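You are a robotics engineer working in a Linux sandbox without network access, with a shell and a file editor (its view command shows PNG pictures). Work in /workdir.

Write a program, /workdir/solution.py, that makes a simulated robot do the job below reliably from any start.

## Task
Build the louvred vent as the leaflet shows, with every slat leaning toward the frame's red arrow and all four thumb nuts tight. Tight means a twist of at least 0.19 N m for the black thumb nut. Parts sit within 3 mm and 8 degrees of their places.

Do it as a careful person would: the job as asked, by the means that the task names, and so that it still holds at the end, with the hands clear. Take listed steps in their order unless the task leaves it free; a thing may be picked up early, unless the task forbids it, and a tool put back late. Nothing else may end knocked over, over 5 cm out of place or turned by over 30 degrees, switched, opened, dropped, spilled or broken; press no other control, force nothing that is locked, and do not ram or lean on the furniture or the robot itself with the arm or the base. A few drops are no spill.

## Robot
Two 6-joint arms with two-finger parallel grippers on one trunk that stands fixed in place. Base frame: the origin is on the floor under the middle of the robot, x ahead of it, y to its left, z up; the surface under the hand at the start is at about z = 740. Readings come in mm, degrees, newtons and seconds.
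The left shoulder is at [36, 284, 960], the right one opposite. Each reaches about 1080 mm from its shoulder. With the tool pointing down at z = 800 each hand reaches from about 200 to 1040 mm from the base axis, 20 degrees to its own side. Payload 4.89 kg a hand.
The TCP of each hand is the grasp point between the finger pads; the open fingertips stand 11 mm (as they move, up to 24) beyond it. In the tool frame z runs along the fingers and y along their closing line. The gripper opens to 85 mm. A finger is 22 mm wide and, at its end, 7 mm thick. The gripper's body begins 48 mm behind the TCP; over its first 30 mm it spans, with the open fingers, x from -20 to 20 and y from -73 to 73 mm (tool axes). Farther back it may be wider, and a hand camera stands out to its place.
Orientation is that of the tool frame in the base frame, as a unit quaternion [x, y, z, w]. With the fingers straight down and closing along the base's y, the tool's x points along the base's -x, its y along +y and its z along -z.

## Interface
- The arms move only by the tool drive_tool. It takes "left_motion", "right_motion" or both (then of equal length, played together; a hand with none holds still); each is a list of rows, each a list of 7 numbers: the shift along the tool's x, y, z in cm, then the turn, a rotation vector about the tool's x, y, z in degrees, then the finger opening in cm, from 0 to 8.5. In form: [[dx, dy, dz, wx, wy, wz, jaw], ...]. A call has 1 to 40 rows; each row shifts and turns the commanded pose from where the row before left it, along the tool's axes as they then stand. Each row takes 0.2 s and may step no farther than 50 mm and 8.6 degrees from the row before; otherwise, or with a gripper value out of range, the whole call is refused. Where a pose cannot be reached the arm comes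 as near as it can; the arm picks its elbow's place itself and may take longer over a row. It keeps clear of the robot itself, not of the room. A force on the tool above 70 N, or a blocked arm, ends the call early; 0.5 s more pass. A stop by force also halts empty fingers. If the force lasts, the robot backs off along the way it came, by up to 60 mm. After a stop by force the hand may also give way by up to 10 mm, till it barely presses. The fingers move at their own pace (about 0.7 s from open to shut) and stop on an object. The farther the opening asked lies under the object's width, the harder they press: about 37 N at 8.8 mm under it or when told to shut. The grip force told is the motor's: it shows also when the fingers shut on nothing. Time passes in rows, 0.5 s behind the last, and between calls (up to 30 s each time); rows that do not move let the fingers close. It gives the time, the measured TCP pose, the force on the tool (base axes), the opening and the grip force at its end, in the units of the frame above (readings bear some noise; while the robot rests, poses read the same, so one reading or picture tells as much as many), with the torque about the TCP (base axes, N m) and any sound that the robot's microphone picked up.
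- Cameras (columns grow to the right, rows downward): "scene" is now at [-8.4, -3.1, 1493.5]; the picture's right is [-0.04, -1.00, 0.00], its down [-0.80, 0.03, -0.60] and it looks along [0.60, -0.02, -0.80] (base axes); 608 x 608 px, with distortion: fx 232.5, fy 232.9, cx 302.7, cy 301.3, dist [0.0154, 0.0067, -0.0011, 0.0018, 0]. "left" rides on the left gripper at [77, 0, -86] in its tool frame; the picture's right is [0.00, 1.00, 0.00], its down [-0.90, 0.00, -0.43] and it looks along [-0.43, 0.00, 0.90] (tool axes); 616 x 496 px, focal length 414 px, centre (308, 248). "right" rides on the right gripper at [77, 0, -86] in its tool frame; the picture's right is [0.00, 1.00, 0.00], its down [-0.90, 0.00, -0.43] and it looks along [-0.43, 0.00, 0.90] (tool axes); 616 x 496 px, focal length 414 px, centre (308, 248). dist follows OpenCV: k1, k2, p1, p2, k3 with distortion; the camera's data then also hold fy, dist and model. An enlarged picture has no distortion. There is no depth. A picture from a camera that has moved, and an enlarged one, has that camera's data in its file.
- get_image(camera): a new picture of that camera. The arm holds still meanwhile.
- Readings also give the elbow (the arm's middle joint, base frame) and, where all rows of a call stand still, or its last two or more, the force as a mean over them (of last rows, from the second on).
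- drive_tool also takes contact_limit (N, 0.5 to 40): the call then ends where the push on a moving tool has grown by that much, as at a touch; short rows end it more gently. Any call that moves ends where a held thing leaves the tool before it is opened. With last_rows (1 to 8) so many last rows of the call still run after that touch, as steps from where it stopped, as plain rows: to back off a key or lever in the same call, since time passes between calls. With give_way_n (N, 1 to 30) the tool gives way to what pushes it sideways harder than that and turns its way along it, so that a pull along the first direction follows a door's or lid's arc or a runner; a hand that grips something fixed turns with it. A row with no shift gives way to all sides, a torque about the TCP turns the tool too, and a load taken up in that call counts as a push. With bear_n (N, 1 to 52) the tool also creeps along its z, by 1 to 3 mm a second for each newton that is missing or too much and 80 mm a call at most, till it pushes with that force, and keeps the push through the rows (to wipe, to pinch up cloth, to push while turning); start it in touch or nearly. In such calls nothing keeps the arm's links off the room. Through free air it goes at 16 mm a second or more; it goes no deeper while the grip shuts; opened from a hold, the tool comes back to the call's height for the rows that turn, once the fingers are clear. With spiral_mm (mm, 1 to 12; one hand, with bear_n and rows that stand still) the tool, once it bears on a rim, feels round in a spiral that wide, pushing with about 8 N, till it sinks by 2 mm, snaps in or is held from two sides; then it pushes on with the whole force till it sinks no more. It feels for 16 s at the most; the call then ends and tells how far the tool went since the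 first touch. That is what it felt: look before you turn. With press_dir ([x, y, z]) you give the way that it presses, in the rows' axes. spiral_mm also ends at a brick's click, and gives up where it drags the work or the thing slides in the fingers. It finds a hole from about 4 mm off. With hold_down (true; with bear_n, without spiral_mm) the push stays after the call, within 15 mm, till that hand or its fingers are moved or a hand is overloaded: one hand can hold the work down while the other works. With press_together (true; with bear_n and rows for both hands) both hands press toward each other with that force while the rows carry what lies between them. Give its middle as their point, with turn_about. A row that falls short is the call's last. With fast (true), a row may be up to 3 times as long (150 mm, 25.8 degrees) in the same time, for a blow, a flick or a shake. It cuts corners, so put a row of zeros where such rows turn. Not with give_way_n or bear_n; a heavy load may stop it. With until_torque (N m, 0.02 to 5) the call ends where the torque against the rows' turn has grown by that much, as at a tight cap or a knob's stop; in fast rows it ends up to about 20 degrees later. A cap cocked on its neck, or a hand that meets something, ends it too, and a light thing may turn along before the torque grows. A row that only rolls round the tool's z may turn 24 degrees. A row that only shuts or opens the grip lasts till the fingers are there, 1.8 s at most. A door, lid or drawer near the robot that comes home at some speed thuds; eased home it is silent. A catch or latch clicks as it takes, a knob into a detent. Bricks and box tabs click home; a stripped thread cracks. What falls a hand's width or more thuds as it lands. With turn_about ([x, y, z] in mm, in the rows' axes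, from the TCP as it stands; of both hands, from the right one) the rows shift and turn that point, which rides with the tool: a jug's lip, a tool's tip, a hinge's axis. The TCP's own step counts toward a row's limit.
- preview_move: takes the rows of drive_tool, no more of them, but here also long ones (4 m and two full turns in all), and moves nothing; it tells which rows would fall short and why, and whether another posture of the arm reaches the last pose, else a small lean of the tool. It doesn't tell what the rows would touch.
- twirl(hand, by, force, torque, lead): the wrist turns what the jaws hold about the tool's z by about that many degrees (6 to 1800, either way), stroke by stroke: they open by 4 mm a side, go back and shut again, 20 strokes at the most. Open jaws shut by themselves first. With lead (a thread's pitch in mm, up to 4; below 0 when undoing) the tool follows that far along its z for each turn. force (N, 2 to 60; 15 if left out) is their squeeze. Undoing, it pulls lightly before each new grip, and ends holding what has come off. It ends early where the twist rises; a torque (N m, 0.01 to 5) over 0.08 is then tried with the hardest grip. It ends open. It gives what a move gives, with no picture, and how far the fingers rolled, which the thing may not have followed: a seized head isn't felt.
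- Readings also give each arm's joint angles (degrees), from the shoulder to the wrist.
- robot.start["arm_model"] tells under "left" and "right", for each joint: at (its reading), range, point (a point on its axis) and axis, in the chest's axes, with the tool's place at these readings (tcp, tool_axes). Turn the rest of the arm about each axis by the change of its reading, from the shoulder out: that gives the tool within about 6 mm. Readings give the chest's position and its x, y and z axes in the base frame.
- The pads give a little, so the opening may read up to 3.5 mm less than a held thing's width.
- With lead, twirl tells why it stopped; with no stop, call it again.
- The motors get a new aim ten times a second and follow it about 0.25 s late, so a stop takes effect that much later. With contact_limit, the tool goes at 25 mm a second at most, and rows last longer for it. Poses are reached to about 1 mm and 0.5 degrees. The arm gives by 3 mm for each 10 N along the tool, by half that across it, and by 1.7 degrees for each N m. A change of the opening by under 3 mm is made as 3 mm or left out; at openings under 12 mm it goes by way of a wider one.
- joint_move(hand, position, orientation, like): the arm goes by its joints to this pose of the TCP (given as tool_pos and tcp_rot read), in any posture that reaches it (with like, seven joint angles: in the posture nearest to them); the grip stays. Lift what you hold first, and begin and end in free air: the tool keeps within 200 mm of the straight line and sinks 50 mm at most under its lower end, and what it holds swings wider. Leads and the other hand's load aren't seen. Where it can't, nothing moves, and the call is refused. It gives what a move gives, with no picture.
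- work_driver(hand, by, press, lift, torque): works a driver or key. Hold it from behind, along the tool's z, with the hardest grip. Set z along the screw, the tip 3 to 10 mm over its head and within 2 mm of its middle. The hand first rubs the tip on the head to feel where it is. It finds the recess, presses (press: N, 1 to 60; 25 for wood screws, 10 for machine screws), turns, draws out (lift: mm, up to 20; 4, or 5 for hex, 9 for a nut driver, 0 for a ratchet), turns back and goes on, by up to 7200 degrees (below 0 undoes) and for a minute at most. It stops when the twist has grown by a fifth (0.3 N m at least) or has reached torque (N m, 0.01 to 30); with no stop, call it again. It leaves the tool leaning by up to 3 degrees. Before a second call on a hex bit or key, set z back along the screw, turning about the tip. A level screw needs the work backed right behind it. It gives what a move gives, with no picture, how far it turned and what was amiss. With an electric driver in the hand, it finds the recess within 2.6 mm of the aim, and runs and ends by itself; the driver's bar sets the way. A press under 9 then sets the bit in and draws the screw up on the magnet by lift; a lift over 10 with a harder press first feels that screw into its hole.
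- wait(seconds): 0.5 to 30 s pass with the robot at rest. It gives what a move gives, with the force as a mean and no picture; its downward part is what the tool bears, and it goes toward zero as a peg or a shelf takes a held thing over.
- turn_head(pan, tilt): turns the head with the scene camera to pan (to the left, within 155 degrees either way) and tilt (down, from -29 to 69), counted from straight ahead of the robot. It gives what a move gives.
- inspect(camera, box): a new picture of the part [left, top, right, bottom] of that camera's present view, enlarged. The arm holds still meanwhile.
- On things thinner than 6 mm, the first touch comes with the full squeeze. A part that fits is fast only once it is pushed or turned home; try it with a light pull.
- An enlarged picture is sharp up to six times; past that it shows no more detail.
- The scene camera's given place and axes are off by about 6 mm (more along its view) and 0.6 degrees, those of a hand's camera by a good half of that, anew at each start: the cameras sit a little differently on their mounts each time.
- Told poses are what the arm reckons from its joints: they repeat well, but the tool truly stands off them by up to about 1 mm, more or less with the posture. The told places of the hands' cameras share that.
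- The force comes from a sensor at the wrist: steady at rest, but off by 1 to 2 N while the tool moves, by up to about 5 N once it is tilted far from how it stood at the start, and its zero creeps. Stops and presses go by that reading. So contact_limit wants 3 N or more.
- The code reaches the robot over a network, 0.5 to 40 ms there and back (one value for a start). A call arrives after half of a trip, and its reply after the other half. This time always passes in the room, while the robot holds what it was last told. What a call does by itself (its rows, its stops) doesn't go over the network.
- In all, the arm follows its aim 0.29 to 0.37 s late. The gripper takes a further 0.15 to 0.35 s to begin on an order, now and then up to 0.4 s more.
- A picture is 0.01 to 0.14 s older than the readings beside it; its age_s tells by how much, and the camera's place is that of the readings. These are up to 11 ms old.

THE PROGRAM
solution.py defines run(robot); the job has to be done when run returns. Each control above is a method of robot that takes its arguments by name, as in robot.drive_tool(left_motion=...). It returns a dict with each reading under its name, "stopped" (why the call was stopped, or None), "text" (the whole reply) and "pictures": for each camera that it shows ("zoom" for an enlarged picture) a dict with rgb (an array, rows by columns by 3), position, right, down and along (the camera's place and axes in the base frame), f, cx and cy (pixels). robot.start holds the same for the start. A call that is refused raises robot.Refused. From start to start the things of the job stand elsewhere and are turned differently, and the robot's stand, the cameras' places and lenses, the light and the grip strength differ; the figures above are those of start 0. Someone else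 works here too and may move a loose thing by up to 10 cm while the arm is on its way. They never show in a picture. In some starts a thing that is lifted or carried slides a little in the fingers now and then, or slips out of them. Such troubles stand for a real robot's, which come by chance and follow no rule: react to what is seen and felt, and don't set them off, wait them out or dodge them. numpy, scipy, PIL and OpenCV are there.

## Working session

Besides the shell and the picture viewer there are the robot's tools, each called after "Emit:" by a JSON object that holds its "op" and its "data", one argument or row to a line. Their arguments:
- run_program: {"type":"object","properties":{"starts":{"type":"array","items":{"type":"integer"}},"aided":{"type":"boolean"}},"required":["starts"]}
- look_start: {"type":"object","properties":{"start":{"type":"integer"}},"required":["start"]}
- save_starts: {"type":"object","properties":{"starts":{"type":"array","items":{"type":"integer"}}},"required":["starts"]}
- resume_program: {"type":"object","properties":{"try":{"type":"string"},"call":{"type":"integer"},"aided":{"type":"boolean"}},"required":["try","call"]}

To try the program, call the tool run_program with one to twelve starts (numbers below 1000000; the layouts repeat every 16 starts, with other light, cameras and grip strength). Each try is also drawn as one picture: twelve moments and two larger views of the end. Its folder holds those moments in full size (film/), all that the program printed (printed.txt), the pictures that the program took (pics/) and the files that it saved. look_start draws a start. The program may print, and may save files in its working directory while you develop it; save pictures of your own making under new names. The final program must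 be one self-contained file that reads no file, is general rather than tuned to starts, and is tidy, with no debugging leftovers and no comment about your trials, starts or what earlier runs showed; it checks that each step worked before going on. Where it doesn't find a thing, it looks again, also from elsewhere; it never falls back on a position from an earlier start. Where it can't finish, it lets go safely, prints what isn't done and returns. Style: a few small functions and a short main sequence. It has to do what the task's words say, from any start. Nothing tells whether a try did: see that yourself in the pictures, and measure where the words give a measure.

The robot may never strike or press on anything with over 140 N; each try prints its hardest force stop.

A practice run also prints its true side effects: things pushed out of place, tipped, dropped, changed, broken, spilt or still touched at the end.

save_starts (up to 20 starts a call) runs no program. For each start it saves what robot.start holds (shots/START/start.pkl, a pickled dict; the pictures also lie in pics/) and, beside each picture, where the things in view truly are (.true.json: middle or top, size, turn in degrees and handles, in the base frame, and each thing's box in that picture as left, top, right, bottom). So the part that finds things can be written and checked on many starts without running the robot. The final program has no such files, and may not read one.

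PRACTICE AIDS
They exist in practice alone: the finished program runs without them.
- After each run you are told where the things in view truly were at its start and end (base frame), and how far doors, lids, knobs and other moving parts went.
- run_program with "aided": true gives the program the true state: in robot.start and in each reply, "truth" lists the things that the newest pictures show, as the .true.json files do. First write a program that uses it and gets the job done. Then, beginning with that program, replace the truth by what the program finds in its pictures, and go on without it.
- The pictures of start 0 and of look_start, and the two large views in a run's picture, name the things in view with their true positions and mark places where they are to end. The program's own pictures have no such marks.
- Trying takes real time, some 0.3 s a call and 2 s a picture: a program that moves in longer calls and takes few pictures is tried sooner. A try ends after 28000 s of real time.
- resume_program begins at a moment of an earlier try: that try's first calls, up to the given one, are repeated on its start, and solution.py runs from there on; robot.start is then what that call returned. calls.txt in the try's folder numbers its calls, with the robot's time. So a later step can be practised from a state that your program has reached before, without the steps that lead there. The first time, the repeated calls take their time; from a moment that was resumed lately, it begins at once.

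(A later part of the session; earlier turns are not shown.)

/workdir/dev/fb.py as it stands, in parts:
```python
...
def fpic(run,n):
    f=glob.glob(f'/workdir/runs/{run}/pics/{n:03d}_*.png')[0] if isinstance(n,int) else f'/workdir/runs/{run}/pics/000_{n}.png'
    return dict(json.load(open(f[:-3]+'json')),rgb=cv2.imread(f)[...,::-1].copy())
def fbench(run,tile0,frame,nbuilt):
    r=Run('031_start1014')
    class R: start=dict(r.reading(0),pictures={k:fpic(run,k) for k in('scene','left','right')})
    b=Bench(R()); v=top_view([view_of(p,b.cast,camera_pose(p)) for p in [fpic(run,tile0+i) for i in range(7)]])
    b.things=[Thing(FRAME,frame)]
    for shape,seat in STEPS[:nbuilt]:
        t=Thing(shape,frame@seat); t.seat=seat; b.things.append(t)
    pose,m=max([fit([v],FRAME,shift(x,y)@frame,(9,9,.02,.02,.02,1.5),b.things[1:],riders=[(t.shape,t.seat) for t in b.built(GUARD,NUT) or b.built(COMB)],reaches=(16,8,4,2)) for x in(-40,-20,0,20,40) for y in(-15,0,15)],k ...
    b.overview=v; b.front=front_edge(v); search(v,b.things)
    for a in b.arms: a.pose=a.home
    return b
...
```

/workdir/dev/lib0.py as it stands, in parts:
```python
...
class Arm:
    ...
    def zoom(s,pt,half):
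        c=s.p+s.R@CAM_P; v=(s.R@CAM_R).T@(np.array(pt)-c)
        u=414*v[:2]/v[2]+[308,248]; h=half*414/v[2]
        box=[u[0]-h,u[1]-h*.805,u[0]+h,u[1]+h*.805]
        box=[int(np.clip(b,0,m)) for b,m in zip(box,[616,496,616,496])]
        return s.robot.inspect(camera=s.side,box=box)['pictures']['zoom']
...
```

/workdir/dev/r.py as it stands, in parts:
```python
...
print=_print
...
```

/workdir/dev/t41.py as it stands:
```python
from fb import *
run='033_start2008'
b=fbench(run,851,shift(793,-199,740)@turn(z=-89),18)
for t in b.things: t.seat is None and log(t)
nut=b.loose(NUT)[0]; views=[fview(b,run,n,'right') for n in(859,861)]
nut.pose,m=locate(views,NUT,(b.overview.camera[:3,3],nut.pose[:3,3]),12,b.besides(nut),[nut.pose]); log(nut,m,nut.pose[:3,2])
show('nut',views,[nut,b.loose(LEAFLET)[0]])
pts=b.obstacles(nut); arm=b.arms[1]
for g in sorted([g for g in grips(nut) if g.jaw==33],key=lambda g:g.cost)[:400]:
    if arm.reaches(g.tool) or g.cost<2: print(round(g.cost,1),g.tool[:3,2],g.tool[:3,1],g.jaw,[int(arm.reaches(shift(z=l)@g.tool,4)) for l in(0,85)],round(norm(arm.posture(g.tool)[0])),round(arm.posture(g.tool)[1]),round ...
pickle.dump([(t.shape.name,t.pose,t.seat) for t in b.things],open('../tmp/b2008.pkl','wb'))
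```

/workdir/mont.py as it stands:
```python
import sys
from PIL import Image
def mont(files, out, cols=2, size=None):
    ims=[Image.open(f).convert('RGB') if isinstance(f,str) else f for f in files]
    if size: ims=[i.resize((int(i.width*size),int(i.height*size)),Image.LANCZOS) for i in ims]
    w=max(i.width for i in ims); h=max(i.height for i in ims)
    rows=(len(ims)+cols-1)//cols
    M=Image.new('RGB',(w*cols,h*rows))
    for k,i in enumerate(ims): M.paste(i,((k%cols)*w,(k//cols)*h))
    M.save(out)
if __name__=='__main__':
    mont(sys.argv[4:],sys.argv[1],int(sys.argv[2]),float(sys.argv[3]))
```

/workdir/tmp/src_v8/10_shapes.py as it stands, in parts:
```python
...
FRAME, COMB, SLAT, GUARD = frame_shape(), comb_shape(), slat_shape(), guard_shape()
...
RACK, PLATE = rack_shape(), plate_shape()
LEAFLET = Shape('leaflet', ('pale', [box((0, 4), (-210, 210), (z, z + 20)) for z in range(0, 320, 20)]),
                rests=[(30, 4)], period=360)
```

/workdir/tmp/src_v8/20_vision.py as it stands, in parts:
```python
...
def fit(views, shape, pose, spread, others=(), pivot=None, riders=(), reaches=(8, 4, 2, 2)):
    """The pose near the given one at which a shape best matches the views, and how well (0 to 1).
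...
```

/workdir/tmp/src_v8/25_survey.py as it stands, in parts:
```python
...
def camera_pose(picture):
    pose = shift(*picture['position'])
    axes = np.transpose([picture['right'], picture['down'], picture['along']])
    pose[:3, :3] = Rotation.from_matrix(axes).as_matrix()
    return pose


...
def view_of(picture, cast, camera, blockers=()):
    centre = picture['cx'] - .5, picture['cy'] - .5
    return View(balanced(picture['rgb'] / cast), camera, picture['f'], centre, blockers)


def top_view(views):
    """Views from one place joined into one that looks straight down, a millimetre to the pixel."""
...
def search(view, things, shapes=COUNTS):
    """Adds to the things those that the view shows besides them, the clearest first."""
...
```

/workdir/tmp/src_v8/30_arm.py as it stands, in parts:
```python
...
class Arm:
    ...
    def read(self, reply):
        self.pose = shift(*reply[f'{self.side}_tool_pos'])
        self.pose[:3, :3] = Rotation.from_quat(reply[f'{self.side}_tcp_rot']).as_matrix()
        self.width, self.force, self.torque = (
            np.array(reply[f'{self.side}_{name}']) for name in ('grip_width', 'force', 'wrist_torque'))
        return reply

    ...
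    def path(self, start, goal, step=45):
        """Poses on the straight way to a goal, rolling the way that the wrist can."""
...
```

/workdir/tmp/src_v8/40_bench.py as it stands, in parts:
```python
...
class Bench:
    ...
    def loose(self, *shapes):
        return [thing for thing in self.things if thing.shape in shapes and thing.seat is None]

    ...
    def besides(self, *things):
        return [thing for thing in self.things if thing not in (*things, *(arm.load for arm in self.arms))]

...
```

```bash
cd /workdir/dev; ls ../runs/033_start2008/pics/*.png | head -36 | xargs -n1 basename | tr '\n' ' '; python - <<'E'
s=open('fb.py').read()
a=s.index("    pose,m=max("); e=s.index("    b.overview=v;")
s=s[:a]+'''    v0=top_view([view_of(p,b.cast,camera_pose(p)) for p in [fpic(run,n) for n in zooms(run)[:7]]]); first_things=[]; search(v0,first_things,[LEAFLET,FRAME])
    b.scene_error=frame0@inv(first_things[1].pose); v0.camera=b.scene_error@v0.camera; first_things=[]; search(v0,first_things,[LEAFLET,FRAME,GUARD,PLATE,RACK])
    b.things+=[t for t in first_things if t.shape not in(FRAME,GUARD)]; v.camera=b.scene_error@v.camera
    for t in b.loose(LEAFLET): log('leaflet',t,fit([v],*t,(2,2,.05,.05,.05,1),b.besides(t))[1])
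'''+s[e:]
s=s.replace("def fbench(run,tile0,frame,nbuilt):","def zooms(run): return sorted(int(os.path.basename(f).split('_')[0]) for f in glob.glob(f'/workdir/runs/{run}/pics/*zoom.png'))\ndef fbench(run,tile0,frame,nbuilt,frame0=None):\n    frame0=frame if frame0 is None else frame0")
open('fb.py','w').write(s)
E
export OMP_NUM_THREADS=1 PYTHONPATH=.:$PYTHONPATH; python t41.py | head -44
```

```text
000_left.png 000_right.png 000_scene.png 005_scene.png 006_zoom.png 007_zoom.png 008_zoom.png 009_zoom.png 010_zoom.png 011_zoom.png 012_zoom.png 015_left.png 017_left.png 020_left.png 024_right.png 027_right.png 030_right.png 033_scene.png 034_zoom.png 035_zoom.png 036_zoom.png 037_zoom.png 038_zoom.png 039_zoom.png 040_zoom.png 041_scene.png 042_zoom.png 043_zoom.png 044_zoom.png 045_zoom.png 046_zoom.png 047_zoom.png 048_zoom.png 051_left.png 053_left.png 056_left.png #0 0s c6 leaflet leaflet [975.5 -91.6 744. ] yaw -10.7 tilt 30.0 pitch -0.0 m0.77 0.76
#0 0s c7 frame [ 793. -199.  740.] yaw -89.0 tilt 0.0 pitch 0.0
#0 0s c7 leaflet [975.5 -91.6 744. ] yaw -10.7 tilt 30.0 pitch -0.0 m0.77
#0 0s c7 pin plate [ 656.9 -460.8  740. ] yaw 0.3 tilt 0.0 pitch -0.0 m0.81
#0 0s c7 rack [823.5 115.2 740. ] yaw 0.1 tilt 0.0 pitch 0.0 m0.52
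#0 0s c7 nut [ 946.6 -317.3  753. ] yaw -28.7 tilt 90.0 pitch -0.0 m0.80
#0 0s c7 nut [ 950.4 -316.8  751.1] yaw -30.6 tilt 90.0 pitch 0.0 m0.80 0.78 [ 0.86 -0.51  0.  ]
1.1 [ 0.  0. -1.] [0.51 0.86 0.  ] 33 [1, 1] 790 -28 -13.3
1.1 [ 0.  0. -1.] [-0.51 -0.86 -0.  ] 33 [1, 1] 790 152 -13.3
2.7 [ 0.22 -0.13 -0.97] [0.51 0.86 0.  ] 33 [1, 1] 738 -30 -7.3
2.7 [ 0.22 -0.13 -0.97] [-0.51 -0.86 -0.  ] 33 [1, 1] 738 150 -7.3
4.3 [ 0.13  0.22 -0.97] [0.49 0.83 0.26] 33 [1, 1] 751 -25 -7.7
4.3 [ 0.13  0.22 -0.97] [-0.49 -0.83 -0.26] 33 [1, 1] 751 155 -7.7
5.4 [ 0.43 -0.25 -0.87] [0.51 0.86 0.  ] 33 [1, 1] 699 -29 -8.5
5.4 [ 0.43 -0.25 -0.87] [-0.51 -0.86 -0.  ] 33 [1, 1] 699 151 -6.3
6.2 [ 0.35  0.08 -0.93] [0.49 0.83 0.26] 33 [1, 1] 701 -30 -5.4
6.2 [ 0.35  0.08 -0.93] [-0.49 -0.83 -0.26] 33 [1, 1] 701 150 -3.6
6.2 [ 0.1  -0.35 -0.93] [-0.49 -0.83  0.26] 33 [1, 1] 780 148 -20.1
6.2 [ 0.1  -0.35 -0.93] [ 0.49  0.83 -0.26] 33 [1, 1] 780 -32 -12.0
8.0 [ 0.25  0.43 -0.87] [0.44 0.75 0.5 ] 33 [1, 1] 718 -23 -3.5
8.0 [ 0.25  0.43 -0.87] [-0.44 -0.75 -0.5 ] 33 [1, 1] 718 157 -3.5
9.2 [ 0.61 -0.36 -0.71] [0.51 0.86 0.  ] 33 [1, 1] 677 -27 -21.8
9.2 [ 0.61 -0.36 -0.71] [-0.51 -0.86 -0.  ] 33 [1, 1] 677 153 -19.2
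9.3 [ 0.54 -0.06 -0.84] [0.49 0.83 0.26] 33 [1, 1] 667 -32 -16.8
9.3 [ 0.54 -0.06 -0.84] [-0.49 -0.83 -0.26] 33 [1, 1] 667 148 -10.4
9.3 [ 0.32 -0.45 -0.84] [-0.49 -0.83  0.26] 33 [1, 1] 734 152 -2.8
9.3 [ 0.32 -0.45 -0.84] [ 0.49  0.83 -0.26] 33 [1, 1] 734 -28 -10.2
9.7 [ 0.02  0.55 -0.84] [0.44 0.75 0.5 ] 33 [1, 1] 779 -14 -3.8
9.7 [ 0.02  0.55 -0.84] [-0.44 -0.75 -0.5 ] 33 [0, 0] 779 166 -3.8
9.9 [ 0.47  0.28 -0.84] [0.44 0.75 0.5 ] 33 [1, 1] 672 -32 -7.5
9.9 [ 0.47  0.28 -0.84] [-0.44 -0.75 -0.5 ] 33 [1, 1] 672 148 -3.8
12.2 [ 0.7  -0.41 -0.59] [0.51 0.86 0.  ] 33 [1, 1] 676 -23 -9
12.2 [ 0.7  -0.41 -0.59] [-0.51 -0.86 -0.  ] 33 [1, 1] 676 157 -38.3
13.0 [ 0.65  0.12 -0.75] [0.44 0.75 0.5 ] 33 [1, 1] 643 -37 -21.3
13.0 [ 0.65  0.12 -0.75] [-0.44 -0.75 -0.5 ] 33 [1, 1] 643 143 -11.6
13.0 [ 0.21 -0.63 -0.75] [-0.44 -0.75  0.5 ] 33 [1, 1] 770 152 -10.9
13.0 [ 0.21 -0.63 -0.75] [ 0.44  0.75 -0.5 ] 33 [1, 1] 770 -28 -12.0
13.4 [ 0.52 -0.52 -0.68] [-0.49 -0.83  0.26] 33 [1, 1] 705 159 -12.4
13.4 [ 0.52 -0.52 -0.68] [ 0.49  0.83 -0.26] 33 [1, 1] 705 -21 -20.9
13.4 [ 0.7  -0.2  -0.68] [0.49 0.83 0.26] 33 [1, 1] 653 -33 -26.2
13.4 [ 0.7  -0.2  -0.68] [-0.49 -0.83 -0.26] 33 [1, 1] 653 147 -25.3
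16.4 [ 0.62 -0.54 -0.57] [-0.49 -0.83  0.26] 33 [0, 0] 698 165 -57.5
16.4 [ 0.62 -0.54 -0.57] [ 0.49  0.83 -0.26] 33 [1, 1] 698 -15 -9
16.4 [ 0.77 -0.28 -0.57] [0.49 0.83 0.26] 33 [1, 1] 656 -32 -9
```

View /workdir/tmp/v0000_nut.jpg

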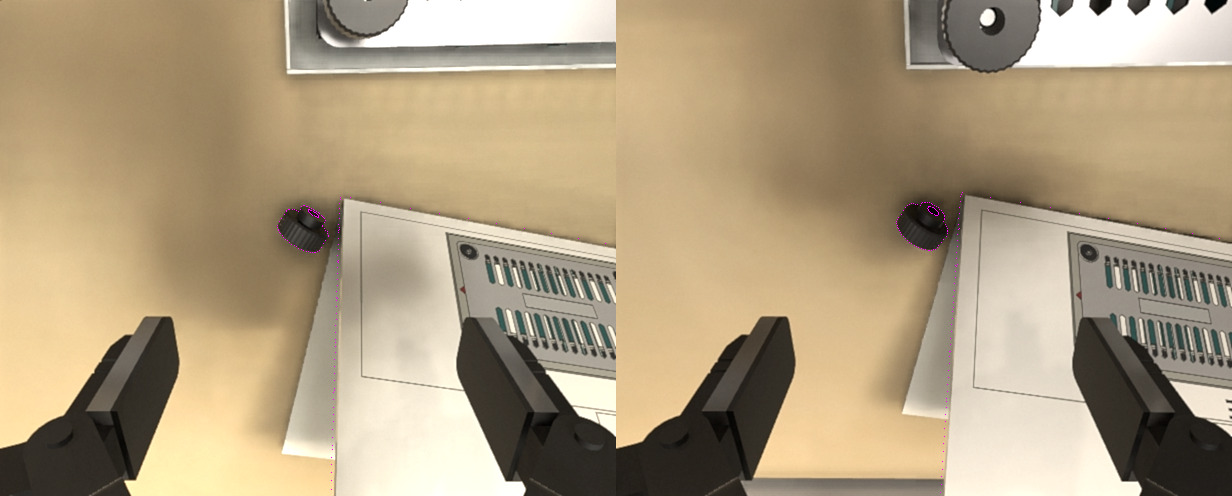

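```bash
cd /workdir/dev; cat lg.sh; grep -n "FORCED" ../runs/032_start202/log.txt | tail -2; W=170 ./lg.sh 032_start202 795 850 'found (frame|leaflet|rack|pin)|overview'; echo ======; grep -n "FORCED" ../runs/032_start500/log.txt | tail -1;  W=170 ./lg.sh 032_start500 635 700 'found (frame|leaflet|rack|pin)|overview'
```

```text
#!/bin/bash
# lg.sh run a b [regex-to-drop]
awk -v a=$2 -v b=$3 '{n=substr($1,2)+0; if ($1 !~ /^#/ || (n>=a && n<=b)) print}' /workdir/runs/$1/log.txt | grep -Ev " (${4:-found}) " | cut -d' ' -f1,4- | cut -c1-${W:-170}
648:#763 1320s c195 FORCED DROP nut 20 28 [ -18.13 -163.11   99.74]
681:#814 1404s c203 FORCED DROP nut 14 15 [-104.17   58.29   97.85]
#795 stopped [872.5 -98.2 825.6] [ 0.6 -0.3  1.2] 25.2 the force on the tool changed
#796 lowered, short by 0.19 [ 0.6 -0.8  4.4] [ 0.04  0.18 -0.01]
#802 frame 0.4 0.3 0.0 -0.0 -0.0 -0.0 0.74 frame [752.8 -90.5 740. ] yaw 25.4 tilt -0.0 pitch 0.0 (true [ 0.2 -0.5  0. ] y25 t0)
#802 seat [0.05 0.07 0.3 ] [ 0.01 -0.01  0.01] 0.85 nut [871.6 -98.2 806.3] yaw 40.4 tilt -0.0 pitch 0.0 (true [ 0.4 -0.8 -0.3] y-173 t0)
#802 ===== nut [-104.   58.   66.]
#802 plan 0.48 [nut [ 804.8 -245.1  748.7] yaw 0.2 tilt -0.0 pitch -0.0 (true [ 2.2 -0.9 -0.7] y-131 t0) right [-0.   -0.   19.83] [-0. -0. -1.] [26 37 0.00 False]]
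#806 inspect nut [ 806.6 -245.7  748.9] yaw 0.0 tilt -0.1 pitch 0.1 (true [ 0.4 -0.3 -0.9] y-131 t0) 0.93
#806 plan 0.50 [nut [ 806.6 -245.7  748.9] yaw 0.0 tilt -0.1 pitch 0.1 (true [ 0.4 -0.3 -0.9] y-131 t0) right [ 0.01  0.   19.83] [ 0. -0. -1.] [26 37 0.00 False]]
#808 last look nut [ 806.6 -245.5  748.7] yaw 0.1 tilt -0.1 pitch 0.2 (true [ 0.4 -0.5 -0.7] y-131 t0) 0.87
#811 at grip [ 0.14 -0.24 -0.42] [-0.2 -0.2  0.3]
#812 gripped 25.5 [0.1 0.  0.1]
#813 lifted 25.5 [ 0.5  0.4 -0.1] [-0.04  0.07 -0.01]
#814 FORCED DROP nut 14 15 [-104.17   58.29   97.85]
#816 PRINT Looking again: the nut has slipped out
#822 look for nut [632.5 -82.7 810.5] yaw -1.1 tilt 150.0 pitch -5.3 (true [ 1.5 -0.3 -4.5] y-157 t0) 0.38
#831 survey leaflet:1 frame:1 guard:0 pin plate:1 rack:1 comb:0 slat:0 nut:1 sleeve:0
#831 found nut [708.9 220.3 750.6] yaw 0.3 tilt 44.0 pitch -0.0 m0.52
#831 ===== nut [-104.   58.   66.]
#831 plan inf None
#835 inspect nut [698.3 208.5 775.2] yaw 166.2 tilt 122.0 pitch 19.7 0.25
#839 inspect nut [718.4 218.2 748.7] yaw 0.2 tilt -180.0 pitch 0.0 0.00
#839 PRINT Looking again: the nut is not where it was
#848 survey leaflet:1 frame:1 guard:0 pin plate:1 rack:1 comb:0 slat:0 nut:0 sleeve:0
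#848 ===== nut [-104.   58.   66.]
======
476:#645 1094s c164 FORCED DROP nut 19 24 [ 12.22 -46.78  98.  ]
#636 inspect nut [ 562.1 -381.3  754.3] yaw -0.3 tilt -0.0 pitch -0.1 0.81
#636 plan 0.52 [nut [ 562.1 -381.3  754.3] yaw -0.3 tilt -0.0 pitch -0.1 right [-0.    0.   19.83] [-0. -0. -1.] [26 37 0.00 False]]
#638 last look nut [ 562.  -381.3  754.4] yaw -0.3 tilt -0.0 pitch -0.1 0.86
#642 at grip [-0.41  0.18  0.14] [-0.4  0.6 -0.3]
#643 gripped 26.1 [-0.1  0.9 -0.1]
#644 lifted 26.1 [ 0.1  0.3 -1.1] [-0.05  0.02 -0.01]
#645 FORCED DROP nut 19 24 [ 12.22 -46.78  98.  ]
#647 PRINT Looking again: the nut has slipped out
#653 look for nut [616.7 -53.3 785.7] yaw -0.4 tilt 0.3 pitch -5.0 0.36
#662 survey leaflet:1 frame:1 guard:0 pin plate:1 rack:1 comb:0 slat:0 nut:2 sleeve:0
#662 found nut [867.4 -63.8 747.8] yaw -0.6 tilt 0.3 pitch -0.0 m0.80
#662 found nut [698.7 -23.4 753. ] yaw 179.5 tilt 90.0 pitch 0.0 m0.54
#662 ===== nut [104. -58.  66.]
#662 plan 1.92 [nut [867.4 -63.8 747.8] yaw -0.6 tilt 0.3 pitch -0.0 m0.80 right [ 0.01  0.   19.83] [-0. -0. -1.] [26 37 0.00 False]]
#666 inspect nut [868.3 -64.  748. ] yaw -0.4 tilt 0.3 pitch -0.0 0.89
#666 plan 1.93 [nut [868.3 -64.  748. ] yaw -0.4 tilt 0.3 pitch -0.0 m0.80 right [ 0.02  0.   19.83] [-0. -0. -1.] [26 37 0.00 False]]
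#668 last look nut [868.2 -64.1 748. ] yaw -0.4 tilt 0.4 pitch 0.1 0.87
#671 at grip [-0.32 -0.08 -0.24] [ 0.2  1.1 -0.7]
#672 gripped 24.9 [ 0.4  0.8 -0.4]
#673 lifted 24.9 [ 0.4  0.9 -1.4] [-0.13  0.06  0.  ]
#675 hold 0.1 -0.0 0.0 -0.0 0.0 -0.0 0.65 0.65 
#675 frame -0.3 -0.2 -0.0 0.0 0.0 -0.0 0.50 frame [600.9 -27.8 740. ] yaw 81.8 tilt 0.0 pitch 0.0 (true [-0.9 -0.2 -0. ] y82 t0)
#677 stopped [673.2  66.7 825.9] [-0.7  1.3 -0.1] 24.9 the force on the tool changed
#678 lowered, short by -0.15 [-4.1 -0.4  4. ] [-0.15  0.05  0.04]
#684 frame 0.0 -0.1 0.0 0.0 -0.0 -0.0 0.72 frame [601.1 -27.8 740. ] yaw 81.7 tilt 0.0 pitch 0.0 (true [-0.1 -0.2 -0. ] y82 t0)
#684 seat [-0.37  0.04  0.6 ] [ 0.01  0.01 -0.  ] 0.81 nut [673.3  66.4 806.6] yaw 81.7 tilt 0.0 pitch 0.0
#684 ===== nut [-104.   58.   66.]
#684 plan 62.09 [nut [698.7 -23.4 753. ] yaw 179.5 tilt 90.0 pitch 0.0 m0.54 right [-3.   -0.21 17.63] [ 0.    0.26 -0.97] [26 37 2.94 False]]
#688 inspect nut [674.1 -35.6 774. ] yaw -8.1 tilt 93.8 pitch -0.0 0.38
#692 inspect nut [649.  -22.  799.9] yaw 1.7 tilt 0.3 pitch 1.6 0.51
#692 PRINT Looking again: the nut is not where it was
```

```bash
cd /workdir; python mont.py tmp/m.png 1 1 runs/032_start202/v0822_lookfor.jpg runs/032_start500/v0653_lookfor.jpg runs/032_start500/v0692_inspect.jpg; cd dev;  W=150 ./lg.sh 032_start202 849 900 'found (frame|leaflet|rack|pin)|overview' | head -6; W=150 ./lg.sh 032_start500 693 740 'found (frame|leaflet|rack|pin)|overview' | head -8
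```

```text
#856 survey leaflet:1 frame:1 guard:0 pin plate:1 rack:1 comb:0 slat:0 nut:0 sleeve:0
#860 look for nut [714.5 -87.3 783.8] yaw -0.2 tilt -3.8 pitch 1.4 0.36
#864 look for nut [736.3 -66.1 790.8] yaw -156.3 tilt 86.5 pitch -0.3 0.36
#868 look for nut [ 636.8 -336.1  752.1] yaw -25.8 tilt 90.0 pitch -0.0 0.25
#872 look for nut [ 636.3 -327.7  751.7] yaw 25.4 tilt 90.0 pitch 0.0 0.28
#877 look for nut [722.5 103.3 777.3] yaw -175.4 tilt 134.9 pitch 9.4 0.19
#701 survey leaflet:1 frame:1 guard:0 pin plate:1 rack:1 comb:0 slat:0 nut:0 sleeve:0
#701 ===== nut [-104.   58.   66.]
#709 survey leaflet:1 frame:1 guard:0 pin plate:1 rack:1 comb:0 slat:0 nut:0 sleeve:0
#713 look for nut [578.7 -36.2 784.7] yaw -0.3 tilt -1.2 pitch 2.4 0.37
#717 look for nut [574.7   6.4 800.7] yaw 81.4 tilt 90.4 pitch 0.1 0.39
#721 look for nut [ 637.5 -284.6  752.2] yaw -0.8 tilt 90.0 pitch 0.0 0.26
#725 look for nut [ 646.  -160.3  750.7] yaw 76.3 tilt 89.9 pitch 0.0 0.44
#730 look for nut [733.  174.6 753.1] yaw -179.8 tilt 90.0 pitch 0.0 0.18
```

View /workdir/tmp/m.png

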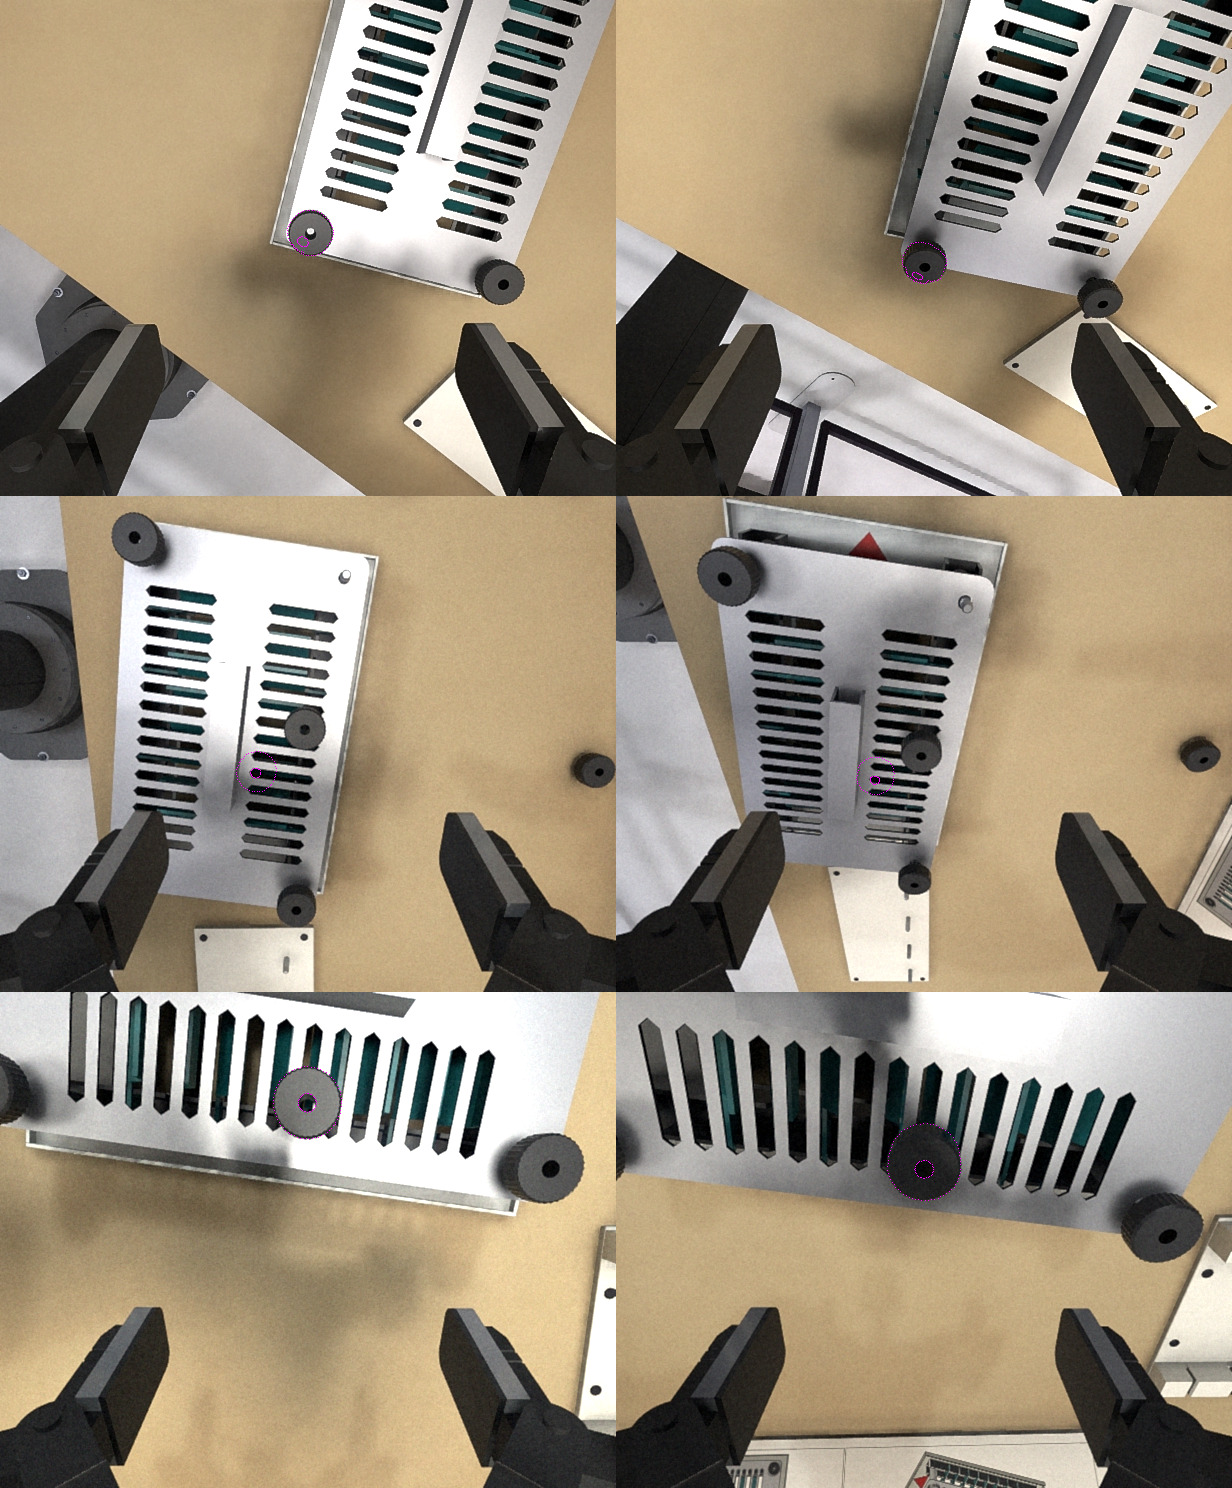

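```bash
cd /workdir/dev; for d in ../runs/0*; do if ! grep -qs FORCED $d/log.txt; then grep -h "slipped out" $d/printed.txt | sed 's/.*the \([a-z]*\) has.*/\1/'; fi; done | sort | uniq -c; D='found (frame|leaflet|rack|pin|nut|guard)|overview|survey|====='; W=190 ./lg.sh 032_start204 500 580 "$D" | tail -28; echo =====;  W=170 ./lg.sh 032_start503 555 600 "$D" | tail -12; grep FORCED ../runs/032_start503/log.txt ../runs/032_start505/log.txt ../runs/032_start204/log.txt | cut -c19-
```

```text
      3 comb
      1 guard
      3 nut
     11 slat
      2 sleeve
#517 look for sleeve [601.3 -15.2 764.8] yaw 0.3 tilt 0.3 pitch -0.3 (true [-0.3  1.2  0.2] y-33 t0) 0.78
#526 found sleeve [844.1 -31.3 762.7] yaw -0.2 tilt -0.5 pitch 0.0 m0.83 (true [-1.1  0.3  0.3] y161 t0)
#526 found sleeve [601.4 -15.2 764.8] yaw 0.3 tilt 0.3 pitch -0.3 (true [-0.4  1.2  0.2] y-33 t0)
#526 plan 25.07 [sleeve [601.4 -15.2 764.8] yaw 0.3 tilt 0.3 pitch -0.3 (true [-0.4  1.2  0.2] y-33 t0) left [ 0.03  0.   29.29] [-0.   -0.01 -1.  ] [14 25 0.08 False]]
#530 inspect sleeve [601.  -14.4 764.8] yaw -0.3 tilt 0.2 pitch -0.3 (true [0.  0.4 0.2] y-33 t0) 0.75
#530 plan 21.76 [sleeve [601.  -14.4 764.8] yaw -0.3 tilt 0.2 pitch -0.3 (true [0.  0.4 0.2] y-33 t0) left [ 0.    0.   29.29] [-0.   -0.01 -1.  ] [14 25 0.06 False]]
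#532 last look sleeve [600.9 -14.4 764.8] yaw -0.4 tilt -0.0 pitch -0.3 (true [0.1 0.4 0.2] y-33 t0) 0.69
#536 stopped [601.5 -14.7 813.4] [-0.4  0.9  2.2] 25.2 the force on the tool changed 
#536 at grip [ -0.71  -0.14 -19.35] [-0.4  0.9  2.2]
#537 PRINT Looking again: the fingers met something on their way down
#546 found sleeve [844.1 -31.4 762.7] yaw -0.2 tilt -0.5 pitch 0.0 m0.83 (true [-1.1  0.4  0.3] y161 t0)
#546 found sleeve [601.5 -15.3 764.8] yaw -0.4 tilt -0.0 pitch -0.3 (true [-0.5  1.3  0.2] y-33 t0)
#546 plan 47.65 [sleeve [601.5 -15.3 764.8] yaw -0.4 tilt -0.0 pitch -0.3 (true [-0.5  1.3  0.2] y-33 t0) left [-7.52  0.   27.26] [-0.48  0.13 -0.87] [14 25 4.67 False]]
#550 inspect sleeve [600.7 -14.2 765.8] yaw -0.6 tilt -0.1 pitch -0.0 (true [ 0.3  0.2 -0.8] y-33 t0) 0.79
#550 plan 54.12 [sleeve [600.7 -14.2 765.8] yaw -0.6 tilt -0.1 pitch -0.0 (true [ 0.3  0.2 -0.8] y-33 t0) left [ 7.49 -0.   27.28] [ 0.44  0.24 -0.87] [14 21 5.64 False]]
#552 last look sleeve [600.8 -14.5 765.5] yaw -0.8 tilt -0.1 pitch 0.0 (true [ 0.2  0.5 -0.5] y-33 t0) 0.77
#555 stopped [589.5 -20.7 803.7] [-0.4  0.3  1. ] 20.9 the force on the tool changed 
#555 at grip [ -0.51   0.05 -12.23] [-0.4  0.3  1. ]
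#556 PRINT Looking again: the fingers met something on their way down
#565 found sleeve [844.  -31.5 762.7] yaw -0.2 tilt -0.5 pitch 0.0 m0.83 (true [-1.   0.5  0.3] y161 t0)
#565 found sleeve [600.9 -15.3 765.5] yaw -0.8 tilt -0.1 pitch 0.0 (true [ 0.1  1.3 -0.5] y-33 t0)
#565 plan 52.43 [sleeve [600.9 -15.3 765.5] yaw -0.8 tilt -0.1 pitch 0.0 (true [ 0.1  1.3 -0.5] y-33 t0) left [-7.53  0.   27.26] [-0.48  0.14 -0.87] [14 25 4.64 False]]
#569 inspect sleeve [600.9 -14.2 765.2] yaw -1.2 tilt -0.1 pitch 0.1 (true [ 0.1  0.2 -0.2] y-33 t0) 0.79
#569 plan 52.55 [sleeve [600.9 -14.2 765.2] yaw -1.2 tilt -0.1 pitch 0.1 (true [ 0.1  0.2 -0.2] y-33 t0) left [-7.52  0.   27.26] [-0.48  0.14 -0.87] [14 21 5.65 False]]
#571 last look sleeve [599.4 -13.8 765.4] yaw -1.3 tilt 3.2 pitch 0.9 (true [ 1.6 -0.2 -0.4] y-33 t0) 0.91
#576 stopped [617.5 -19.3 812.5] [-0.7  0.9  1.2] 21.2 the force on the tool changed 
#576 at grip [  0.44  -0.21 -22.54] [-0.7  0.9  1.2]
#577 PRINT Looking again: the fingers met something on their way down
=====
#568 frame -0.1 0.1 0.0 0.0 -0.0 0.0 0.62 frame [ 636.  -130.2  740. ] yaw -88.5 tilt -0.0 pitch -0.0 (true [1.  1.2 0. ] y-88 t0)
#568 seat [0.51 0.52 0.92] [-0.14 -0.06  0.  ] 0.76 sleeve [ 581.2 -236.1  767.9] yaw -88.5 tilt -0.1 pitch -0.1 (true [ 0.8  1.1 -0.9] y68 t0)
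#568 plan 21.53 [sleeve [ 523.8 -184.3  747.2] yaw -76.0 tilt 88.0 pitch -0.0 (true [ 0.2  1.3 -1.2] y-165 t90) right [ 3.69 -0.   30.13] [ 0.2  -0.78 -0.59] [14 25 12.79
#572 inspect sleeve [ 523.9 -184.2  746.3] yaw -75.6 tilt 90.0 pitch 0.0 (true [ 0.1  1.2 -0.3] y-165 t90) 0.89
#572 plan 20.70 [sleeve [ 523.9 -184.2  746.3] yaw -75.6 tilt 90.0 pitch 0.0 (true [ 0.1  1.2 -0.3] y-165 t90) right [ 2.99  0.   30.65] [ 0.2  -0.78 -0.59] [14 25 12.84 
#574 last look sleeve [ 524.  -184.3  747.1] yaw -75.6 tilt 90.2 pitch 0.0 (true [ 0.   1.3 -1.1] y-165 t90) 0.79
#578 at grip [ 0.73  0.34 -1.14] [0.6 1.7 0.5]
#579 gripped 12.9 [-0.3  1.6  4.6]
#580 lifted 12.9 [ 0.6 -0.2 -2. ] [-0.16  0.06 -0.05]
#581 FORCED DROP sleeve 16 31 [-18.14 -37.16 103.45]
#583 PRINT Looking again: the sleeve has slipped out
#589 look for sleeve [ 609.  -109.7  747.7] yaw 4.6 tilt 90.0 pitch 0.0 (true [10.   1.7 -1.7] y91 t90) 0.50
03/log.txt:#406 696s c104 FORCED DROP sleeve 9 20 [  22.22 -120.07  112.37]
03/log.txt:#468 784s c117 FORCED DROP sleeve 5 16 [ -41.95 -108.92  113.11]
03/log.txt:#523 882s c128 FORCED DROP sleeve 11 27 [ 21.13 -96.44 113.16]
03/log.txt:#581 990s c149 FORCED DROP sleeve 16 31 [-18.14 -37.16 103.45]
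05/log.txt:#345 613s c100 FORCED DROP sleeve 28 34 [111.09  27.35 112.94]
05/log.txt:#425 754s c116 FORCED DROP sleeve 20 32 [-70.46 -23.27 114.43]
04/log.txt:#127 258s c70 FORCED DROP comb 32 37 [ 12.05  29.05 102.1 ]
04/log.txt:#263 510s c107 FORCED DROP slat 16 17 [-3.33  0.37 87.21]
04/log.txt:#456 831s c141 FORCED DROP sleeve 9 13 [ 84.58 126.33 113.9 ]
04/log.txt:#509 915s c151 FORCED DROP sleeve 11 13 [101.65 -34.91 113.82]
```

```bash
cd /workdir; ls runs/032_start505/*.jpg | awk -F/v '$2+0>=427' | head -12 | xargs -n1 basename | tr '\n' ' '; python mont.py tmp/m.png 1 1 runs/032_start204/v0530_inspect.jpg runs/032_start503/v0589_lookfor.jpg runs/032_start505/v0433_lookfor.jpg; cd dev; D='found (frame|leaflet|rack|pin|nut|guard)|overview|survey|====='; W=170 ./lg.sh 032_start505 425 900 "$D" | grep -E "look for|PRINT|inspect" | head -24
```

```text
v0433_lookfor.jpg v0442_survey.jpg v0446_inspect.jpg v0448_last.jpg v0457_survey.jpg v0461_inspect.jpg v0465_inspect.jpg v0474_survey.jpg v0482_survey.jpg v0486_lookfor.jpg v0490_lookfor.jpg v0494_lookfor.jpg #427 PRINT Looking again: the sleeve has slipped out
#433 look for sleeve [643.7  -8.7 754. ] yaw 91.5 tilt 75.2 pitch 2.3 (true [ 0.3  0.7 -1. ] y-28 t77) 0.54
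#446 inspect sleeve [644.3  -9.  750.2] yaw 89.2 tilt 89.8 pitch -0.0 (true [-0.3  1.   2.8] y-28 t77) 0.56
#448 PRINT Looking again: the sleeve is not where it was
#461 inspect sleeve [645.5  -9.1 750.4] yaw -96.1 tilt 90.0 pitch -0.0 (true [-1.5  1.1  2.6] y-28 t77) 0.53
#465 inspect sleeve [644.2  -9.1 753.8] yaw 90.9 tilt 76.5 pitch 1.5 (true [-0.2  1.1 -0.8] y-28 t77) 0.54
#465 PRINT Looking again: the sleeve is not where it was
#486 look for sleeve [644.2 -10.  753.9] yaw 91.6 tilt 89.6 pitch -0.0 (true [-0.2  2.  -0.9] y-28 t77) 0.54
#490 look for sleeve [ 583.2 -281.3  746.7] yaw -95.9 tilt 90.0 pitch -0.0 0.39
#494 look for sleeve [ 597.3 -404.5  744.4] yaw -91.1 tilt 89.9 pitch -0.0 0.27
#498 look for sleeve [ 513.3 -314.3  763.1] yaw -0.0 tilt -0.1 pitch 0.1 0.36
#502 look for sleeve [ 765.4 -435.1  744.4] yaw -162.0 tilt 90.1 pitch 0.0 0.45
#506 look for sleeve [ 814.6 -432.7  755.7] yaw -90.8 tilt 69.0 pitch -2.7 0.44
#511 look for sleeve [668.2  65.3 769.2] yaw -89.9 tilt 90.0 pitch -0.2 0.41
#515 look for sleeve [769.9 160.7 799.8] yaw -92.7 tilt 81.5 pitch 0.0 0.38
#520 look for sleeve [ 858.  -500.9  774.3] yaw 93.7 tilt 72.5 pitch 0.9 0.46
#524 look for sleeve [ 858.3 -429.7  770.7] yaw -91.7 tilt 77.9 pitch -2.0 0.50
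#528 look for sleeve [ 885.2 -232.3  810.9] yaw 93.9 tilt 24.9 pitch -2.8 0.46
#532 look for sleeve [ 897.2 -158.4  781. ] yaw -115.5 tilt 80.1 pitch 1.0 0.56
#536 look for sleeve [922.9  26.5 784.1] yaw -110.4 tilt 65.4 pitch 1.0 0.42
#541 look for sleeve [786.1 162.5 800.5] yaw 91.5 tilt 101.0 pitch -0.6 0.33
#545 look for sleeve [889.7 484.8 772.7] yaw -89.5 tilt 102.5 pitch 1.2 0.39
#549 look for sleeve [886.8 501.8 766.2] yaw -91.6 tilt 71.0 pitch -2.2 0.30
#554 look for sleeve [ 782.3 -500.   769.7] yaw 92.5 tilt 72.4 pitch 1.4 0.50
```

View /workdir/tmp/m.png

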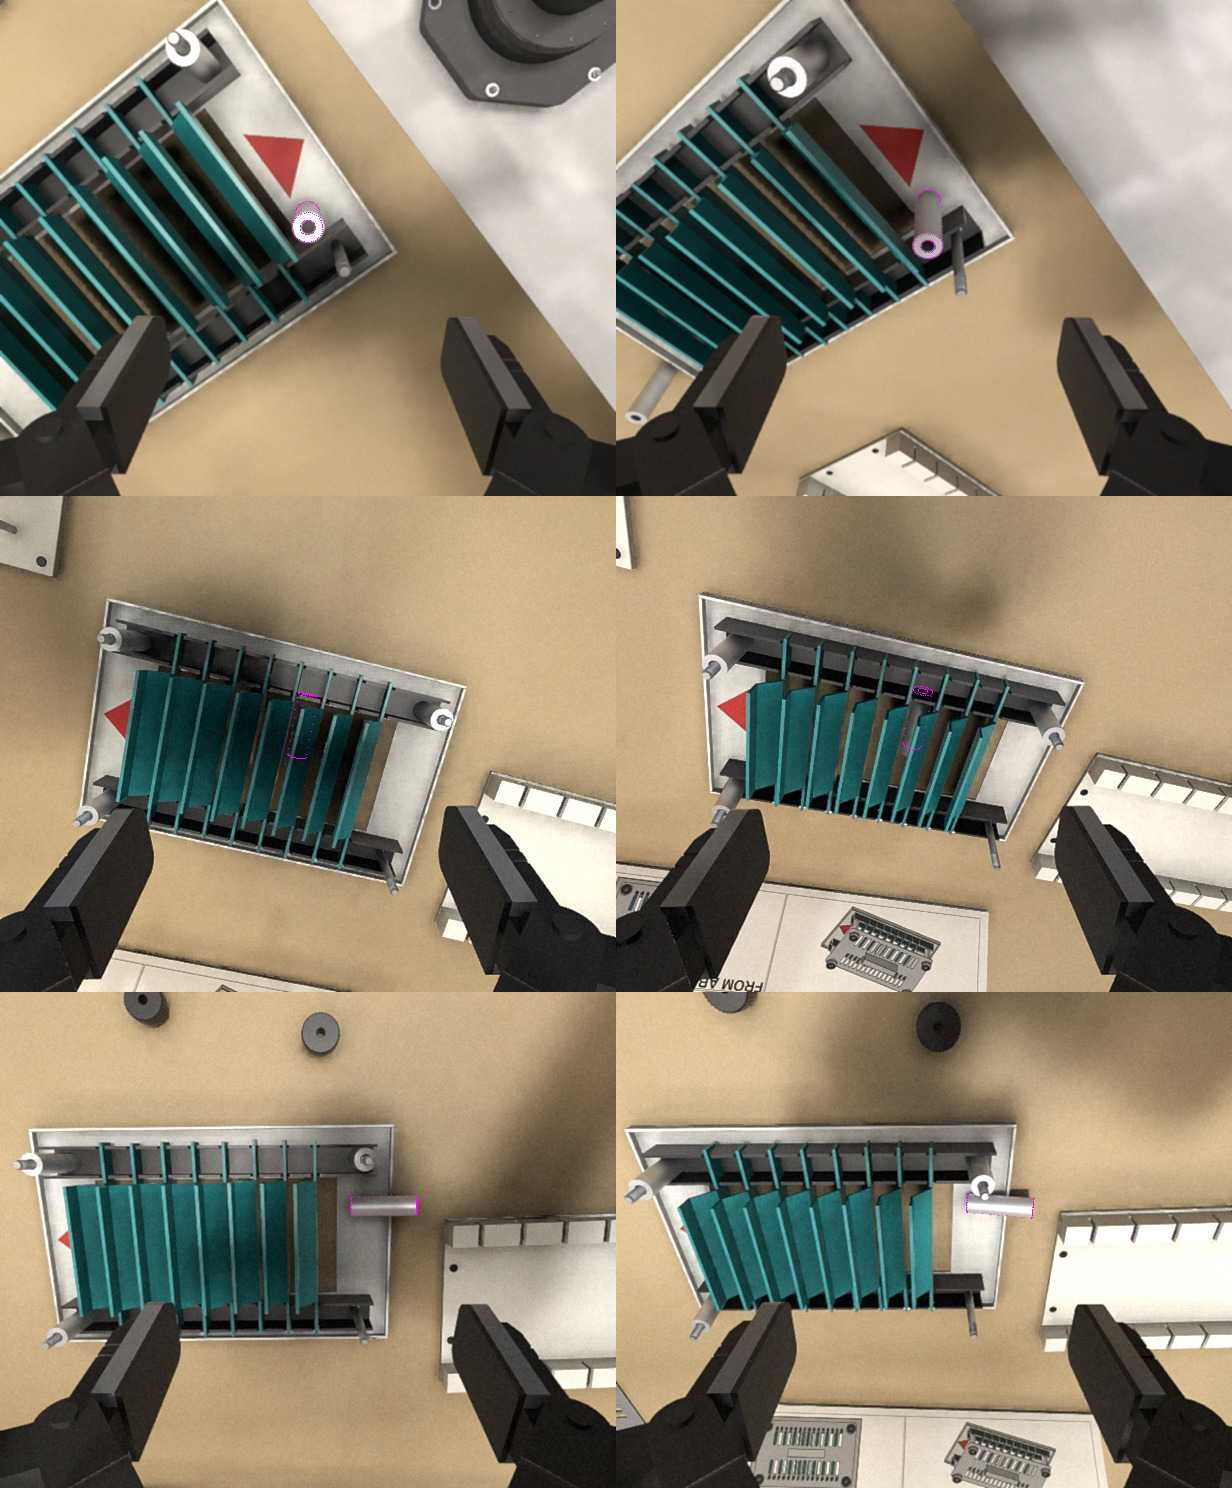

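```bash
cd /workdir/dev; cat t29.py t25.py; python - <<'E'
import glob,re,collections,numpy as np
S=collections.defaultdict(list)
for f in sorted(glob.glob('../runs/0*/log.txt')):
    k=int(f.split('/')[2][:3])
    if k<20: continue
    T=open(f).read()
    if '(true' not in T: continue
    for l in T.split('\n'):
        m=re.match(r'#(\d+) \S+ \S+ (inspect|look for) (sleeve|nut) (.*) (-?[\d.]+)$',l)
        if m:
            t=re.search(r'true \[([^\]]*)\]',m[4]); ok=bool(t) and np.linalg.norm(np.array(t[1].split(),float))<6
            S[m[2],m[3],ok].append((float(m[5]),f.split('/')[2],m[1]))
for k,v in sorted(S.items()):
    a=np.array([x[0] for x in v]); print(k,len(a),np.histogram(a,[-1,.3,.4,.45,.5,.55,.6,.65,.7,1])[0])
E
```

```text
# replay look_for
from r import *
V.DEV['quiet']=False
for a in sys.argv[1:]:
    s,*ns=a.split(':'); r=Run(s)
    L={int(l.split()[0][1:]):l for l in r.log if ' look for ' in l}
    for n in [int(n) for n in ns] or list(L):
        shape={k.name:k for k in COUNTS}[L[n].split()[5]]
        m=n-1
        while r.calls[m][0]!='get_image': m-=1
        v0=r.view(m)[2]; b,arm,v1=r.view(n)
        d=(v0.camera@turn(z=-90)@turn(y=4))[:3,2]; spot=v0.camera[:3,3]+290*d
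        V.look_at=lambda *a,**k:[v0,v1]; t=time.process_time(); print(s[-3:],'was',L[n].split()[-1],end=' '); look_for(b,shape,[spot[:2]])
# replay all inspections; prints only those that differ or are weak
from r import *
import re
V.show=lambda *a:None; V.DEV['quiet']=True
for a in sys.argv[1:]:
    s,*ns=a.split(':'); r=Run(s); L={int(l.split()[0][1:]):l for l in r.log if ' inspect ' in l and 'REFUSED' not in l}; ms=[]
    for n in [int(n) for n in ns] or L:
        b,arm,v=r.view(n); shape={k.name:k for k in COUNTS}[L[n].split()[4]]; m=n-1
        while r.calls[m][0]!='get_image': m-=1
        class O: camera=b.scene_error@camera_pose(r.tiles(n)[0][0])
        b.overview=O
        part=min(b.loose(shape),key=lambda t:norm(v.pixels(apply(inv(v.camera),t.pose[:3,3]))-v.centre))
        views=[r.view(m)[2],v]; V.close_views=lambda *a:views; V.refit_around=lambda *a:None; V.DEV['truth']=r.truth(n); out=[]
        V.log=lambda *a:out.append(a)
        try: inspect_part(b,arm,part,0); ok=True
        except Setback as e: ok=False
        _,th,match=out[0]; old=np.array(re.search(r'\[(.*?)\]',L[n])[1].split(),float); was=float(L[n].split()[-1]); ms.append(match)
        if ns or not ok or norm(old-th.pose[:3,3])>1.5 or abs(was-match)>.08: print(s[-3:],n,'' if ok else 'FAIL',V._fmt(th),'%.2f'%match,'| was',old,was)
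    print('==',s,len(ms),np.percentile(ms,[0,20,50]))
('inspect', 'nut', False) 72 [ 9  2  0  2  3  0  0  0 56]
('inspect', 'nut', np.True_) 22 [ 0  0  0  0  0  0  0  0 22]
('inspect', 'sleeve', False) 29 [ 0  1  0  1  4  2  2  4 15]
('inspect', 'sleeve', np.True_) 134 [  0   0   0   0   2   1   2   2 127]
('look for', 'nut', False) 455 [255 127  27  32   9   1   0   0   4]
('look for', 'nut', np.True_) 5 [0 1 2 0 0 0 0 0 2]
('look for', 'sleeve', False) 125 [18 28 26 14 16 10  4  6  3]
('look for', 'sleeve', np.True_) 30 [ 0  0  0  0  2  2  2  4 20]
```

```bash
cd /workdir/dev; D='found (frame|leaflet|rack|pin|nut|guard|slat|sleeve)|overview|====='; W=170 ./lg.sh 032_start302 100 330 "$D" | grep -E "look for|PRINT|inspect|FORCED|found|survey" | head -24; cd ..; ls runs/032_start302/*.jpg | awk -F/v '$2+0>=100' | head -16 | xargs -n1 basename | tr '\n' ' '
```

```text
#103 inspect comb [553.4  15.6 750.6] yaw 163.8 tilt 90.0 pitch -0.4 (true [0.6 0.4 0.4] y-106 t90) 0.61
#112 FORCED DROP comb 8 20 [ -82.03 -233.57   97.58]
#114 PRINT Looking again: the comb has slipped out
#120 look for comb [583.3  93.7 751.1] yaw 166.1 tilt -180.0 pitch -0.1 (true [-0.3  0.3 -0.1] y-104 t90) 0.47
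#129 survey leaflet:1 frame:1 guard:1 pin plate:1 rack:1 comb:0 slat:8 nut:4 sleeve:4
#137 survey leaflet:1 frame:1 guard:1 pin plate:1 rack:1 comb:0 slat:8 nut:4 sleeve:4
#141 look for comb [ 783.8 -122.3  754. ] yaw 149.1 tilt 90.0 pitch -0.0 0.29
#145 look for comb [625.  -51.7 830.2] yaw -30.9 tilt 170.4 pitch 0.2 0.42
#149 look for comb [ 514.5 -367.   754.2] yaw 0.1 tilt 179.9 pitch -0.0 0.22
#153 look for comb [ 513.2 -374.5  756.6] yaw -179.9 tilt 90.0 pitch -0.2 0.20
#157 look for comb [ 763.5 -448.1  750.1] yaw -117.9 tilt 90.0 pitch -0.1 0.18
#161 look for comb [ 617.7 -358.5  747.6] yaw 0.1 tilt 0.2 pitch -0.2 0.23
#166 look for comb [762.7 204.4 751.7] yaw 0.0 tilt -177.4 pitch 0.0 0.55
#170 look for comb [763.5 226.7 751.2] yaw 0.1 tilt -0.1 pitch -0.0 0.49
#175 look for comb [ 955.6 -662.9  808.8] yaw 86.5 tilt 112.1 pitch 8.3 0.30
#179 look for comb [ 771.3 -481.4  751.2] yaw 62.7 tilt 90.0 pitch -0.0 0.17
#183 look for comb [ 768.6 -153.8  825.6] yaw 149.1 tilt 179.9 pitch 0.0 0.50
#187 look for comb [ 767.4 -114.8  824.1] yaw 149.1 tilt 178.2 pitch -0.4 0.34
#191 look for comb [903.3  -9.1 773.8] yaw -6.4 tilt -8.0 pitch 12.1 0.35
#196 look for comb [761.2 209.9 768.2] yaw 0.0 tilt 164.8 pitch -0.0 0.37
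#200 look for comb [773.2 486.4 794.2] yaw 89.0 tilt -21.1 pitch -2.4 0.11
#204 look for comb [827.8 536.  753.8] yaw -90.4 tilt 83.1 pitch 0.1 0.38
#209 look for comb [ 801.  -664.2  806.1] yaw 84.5 tilt 111.8 pitch 13.4 0.34
#213 look for comb [ 738.1 -491.1  818.3] yaw 62.4 tilt -5.5 pitch -0.3 0.27
v0103_inspect.jpg v0105_last.jpg v0120_lookfor.jpg v0129_survey.jpg v0137_survey.jpg v0141_lookfor.jpg v0145_lookfor.jpg v0149_lookfor.jpg v0153_lookfor.jpg v0157_lookfor.jpg v0161_lookfor.jpg v0166_lookfor.jpg v0170_lookfor.jpg v0175_lookfor.jpg v0179_lookfor.jpg v0183_lookfor.jpg 
```

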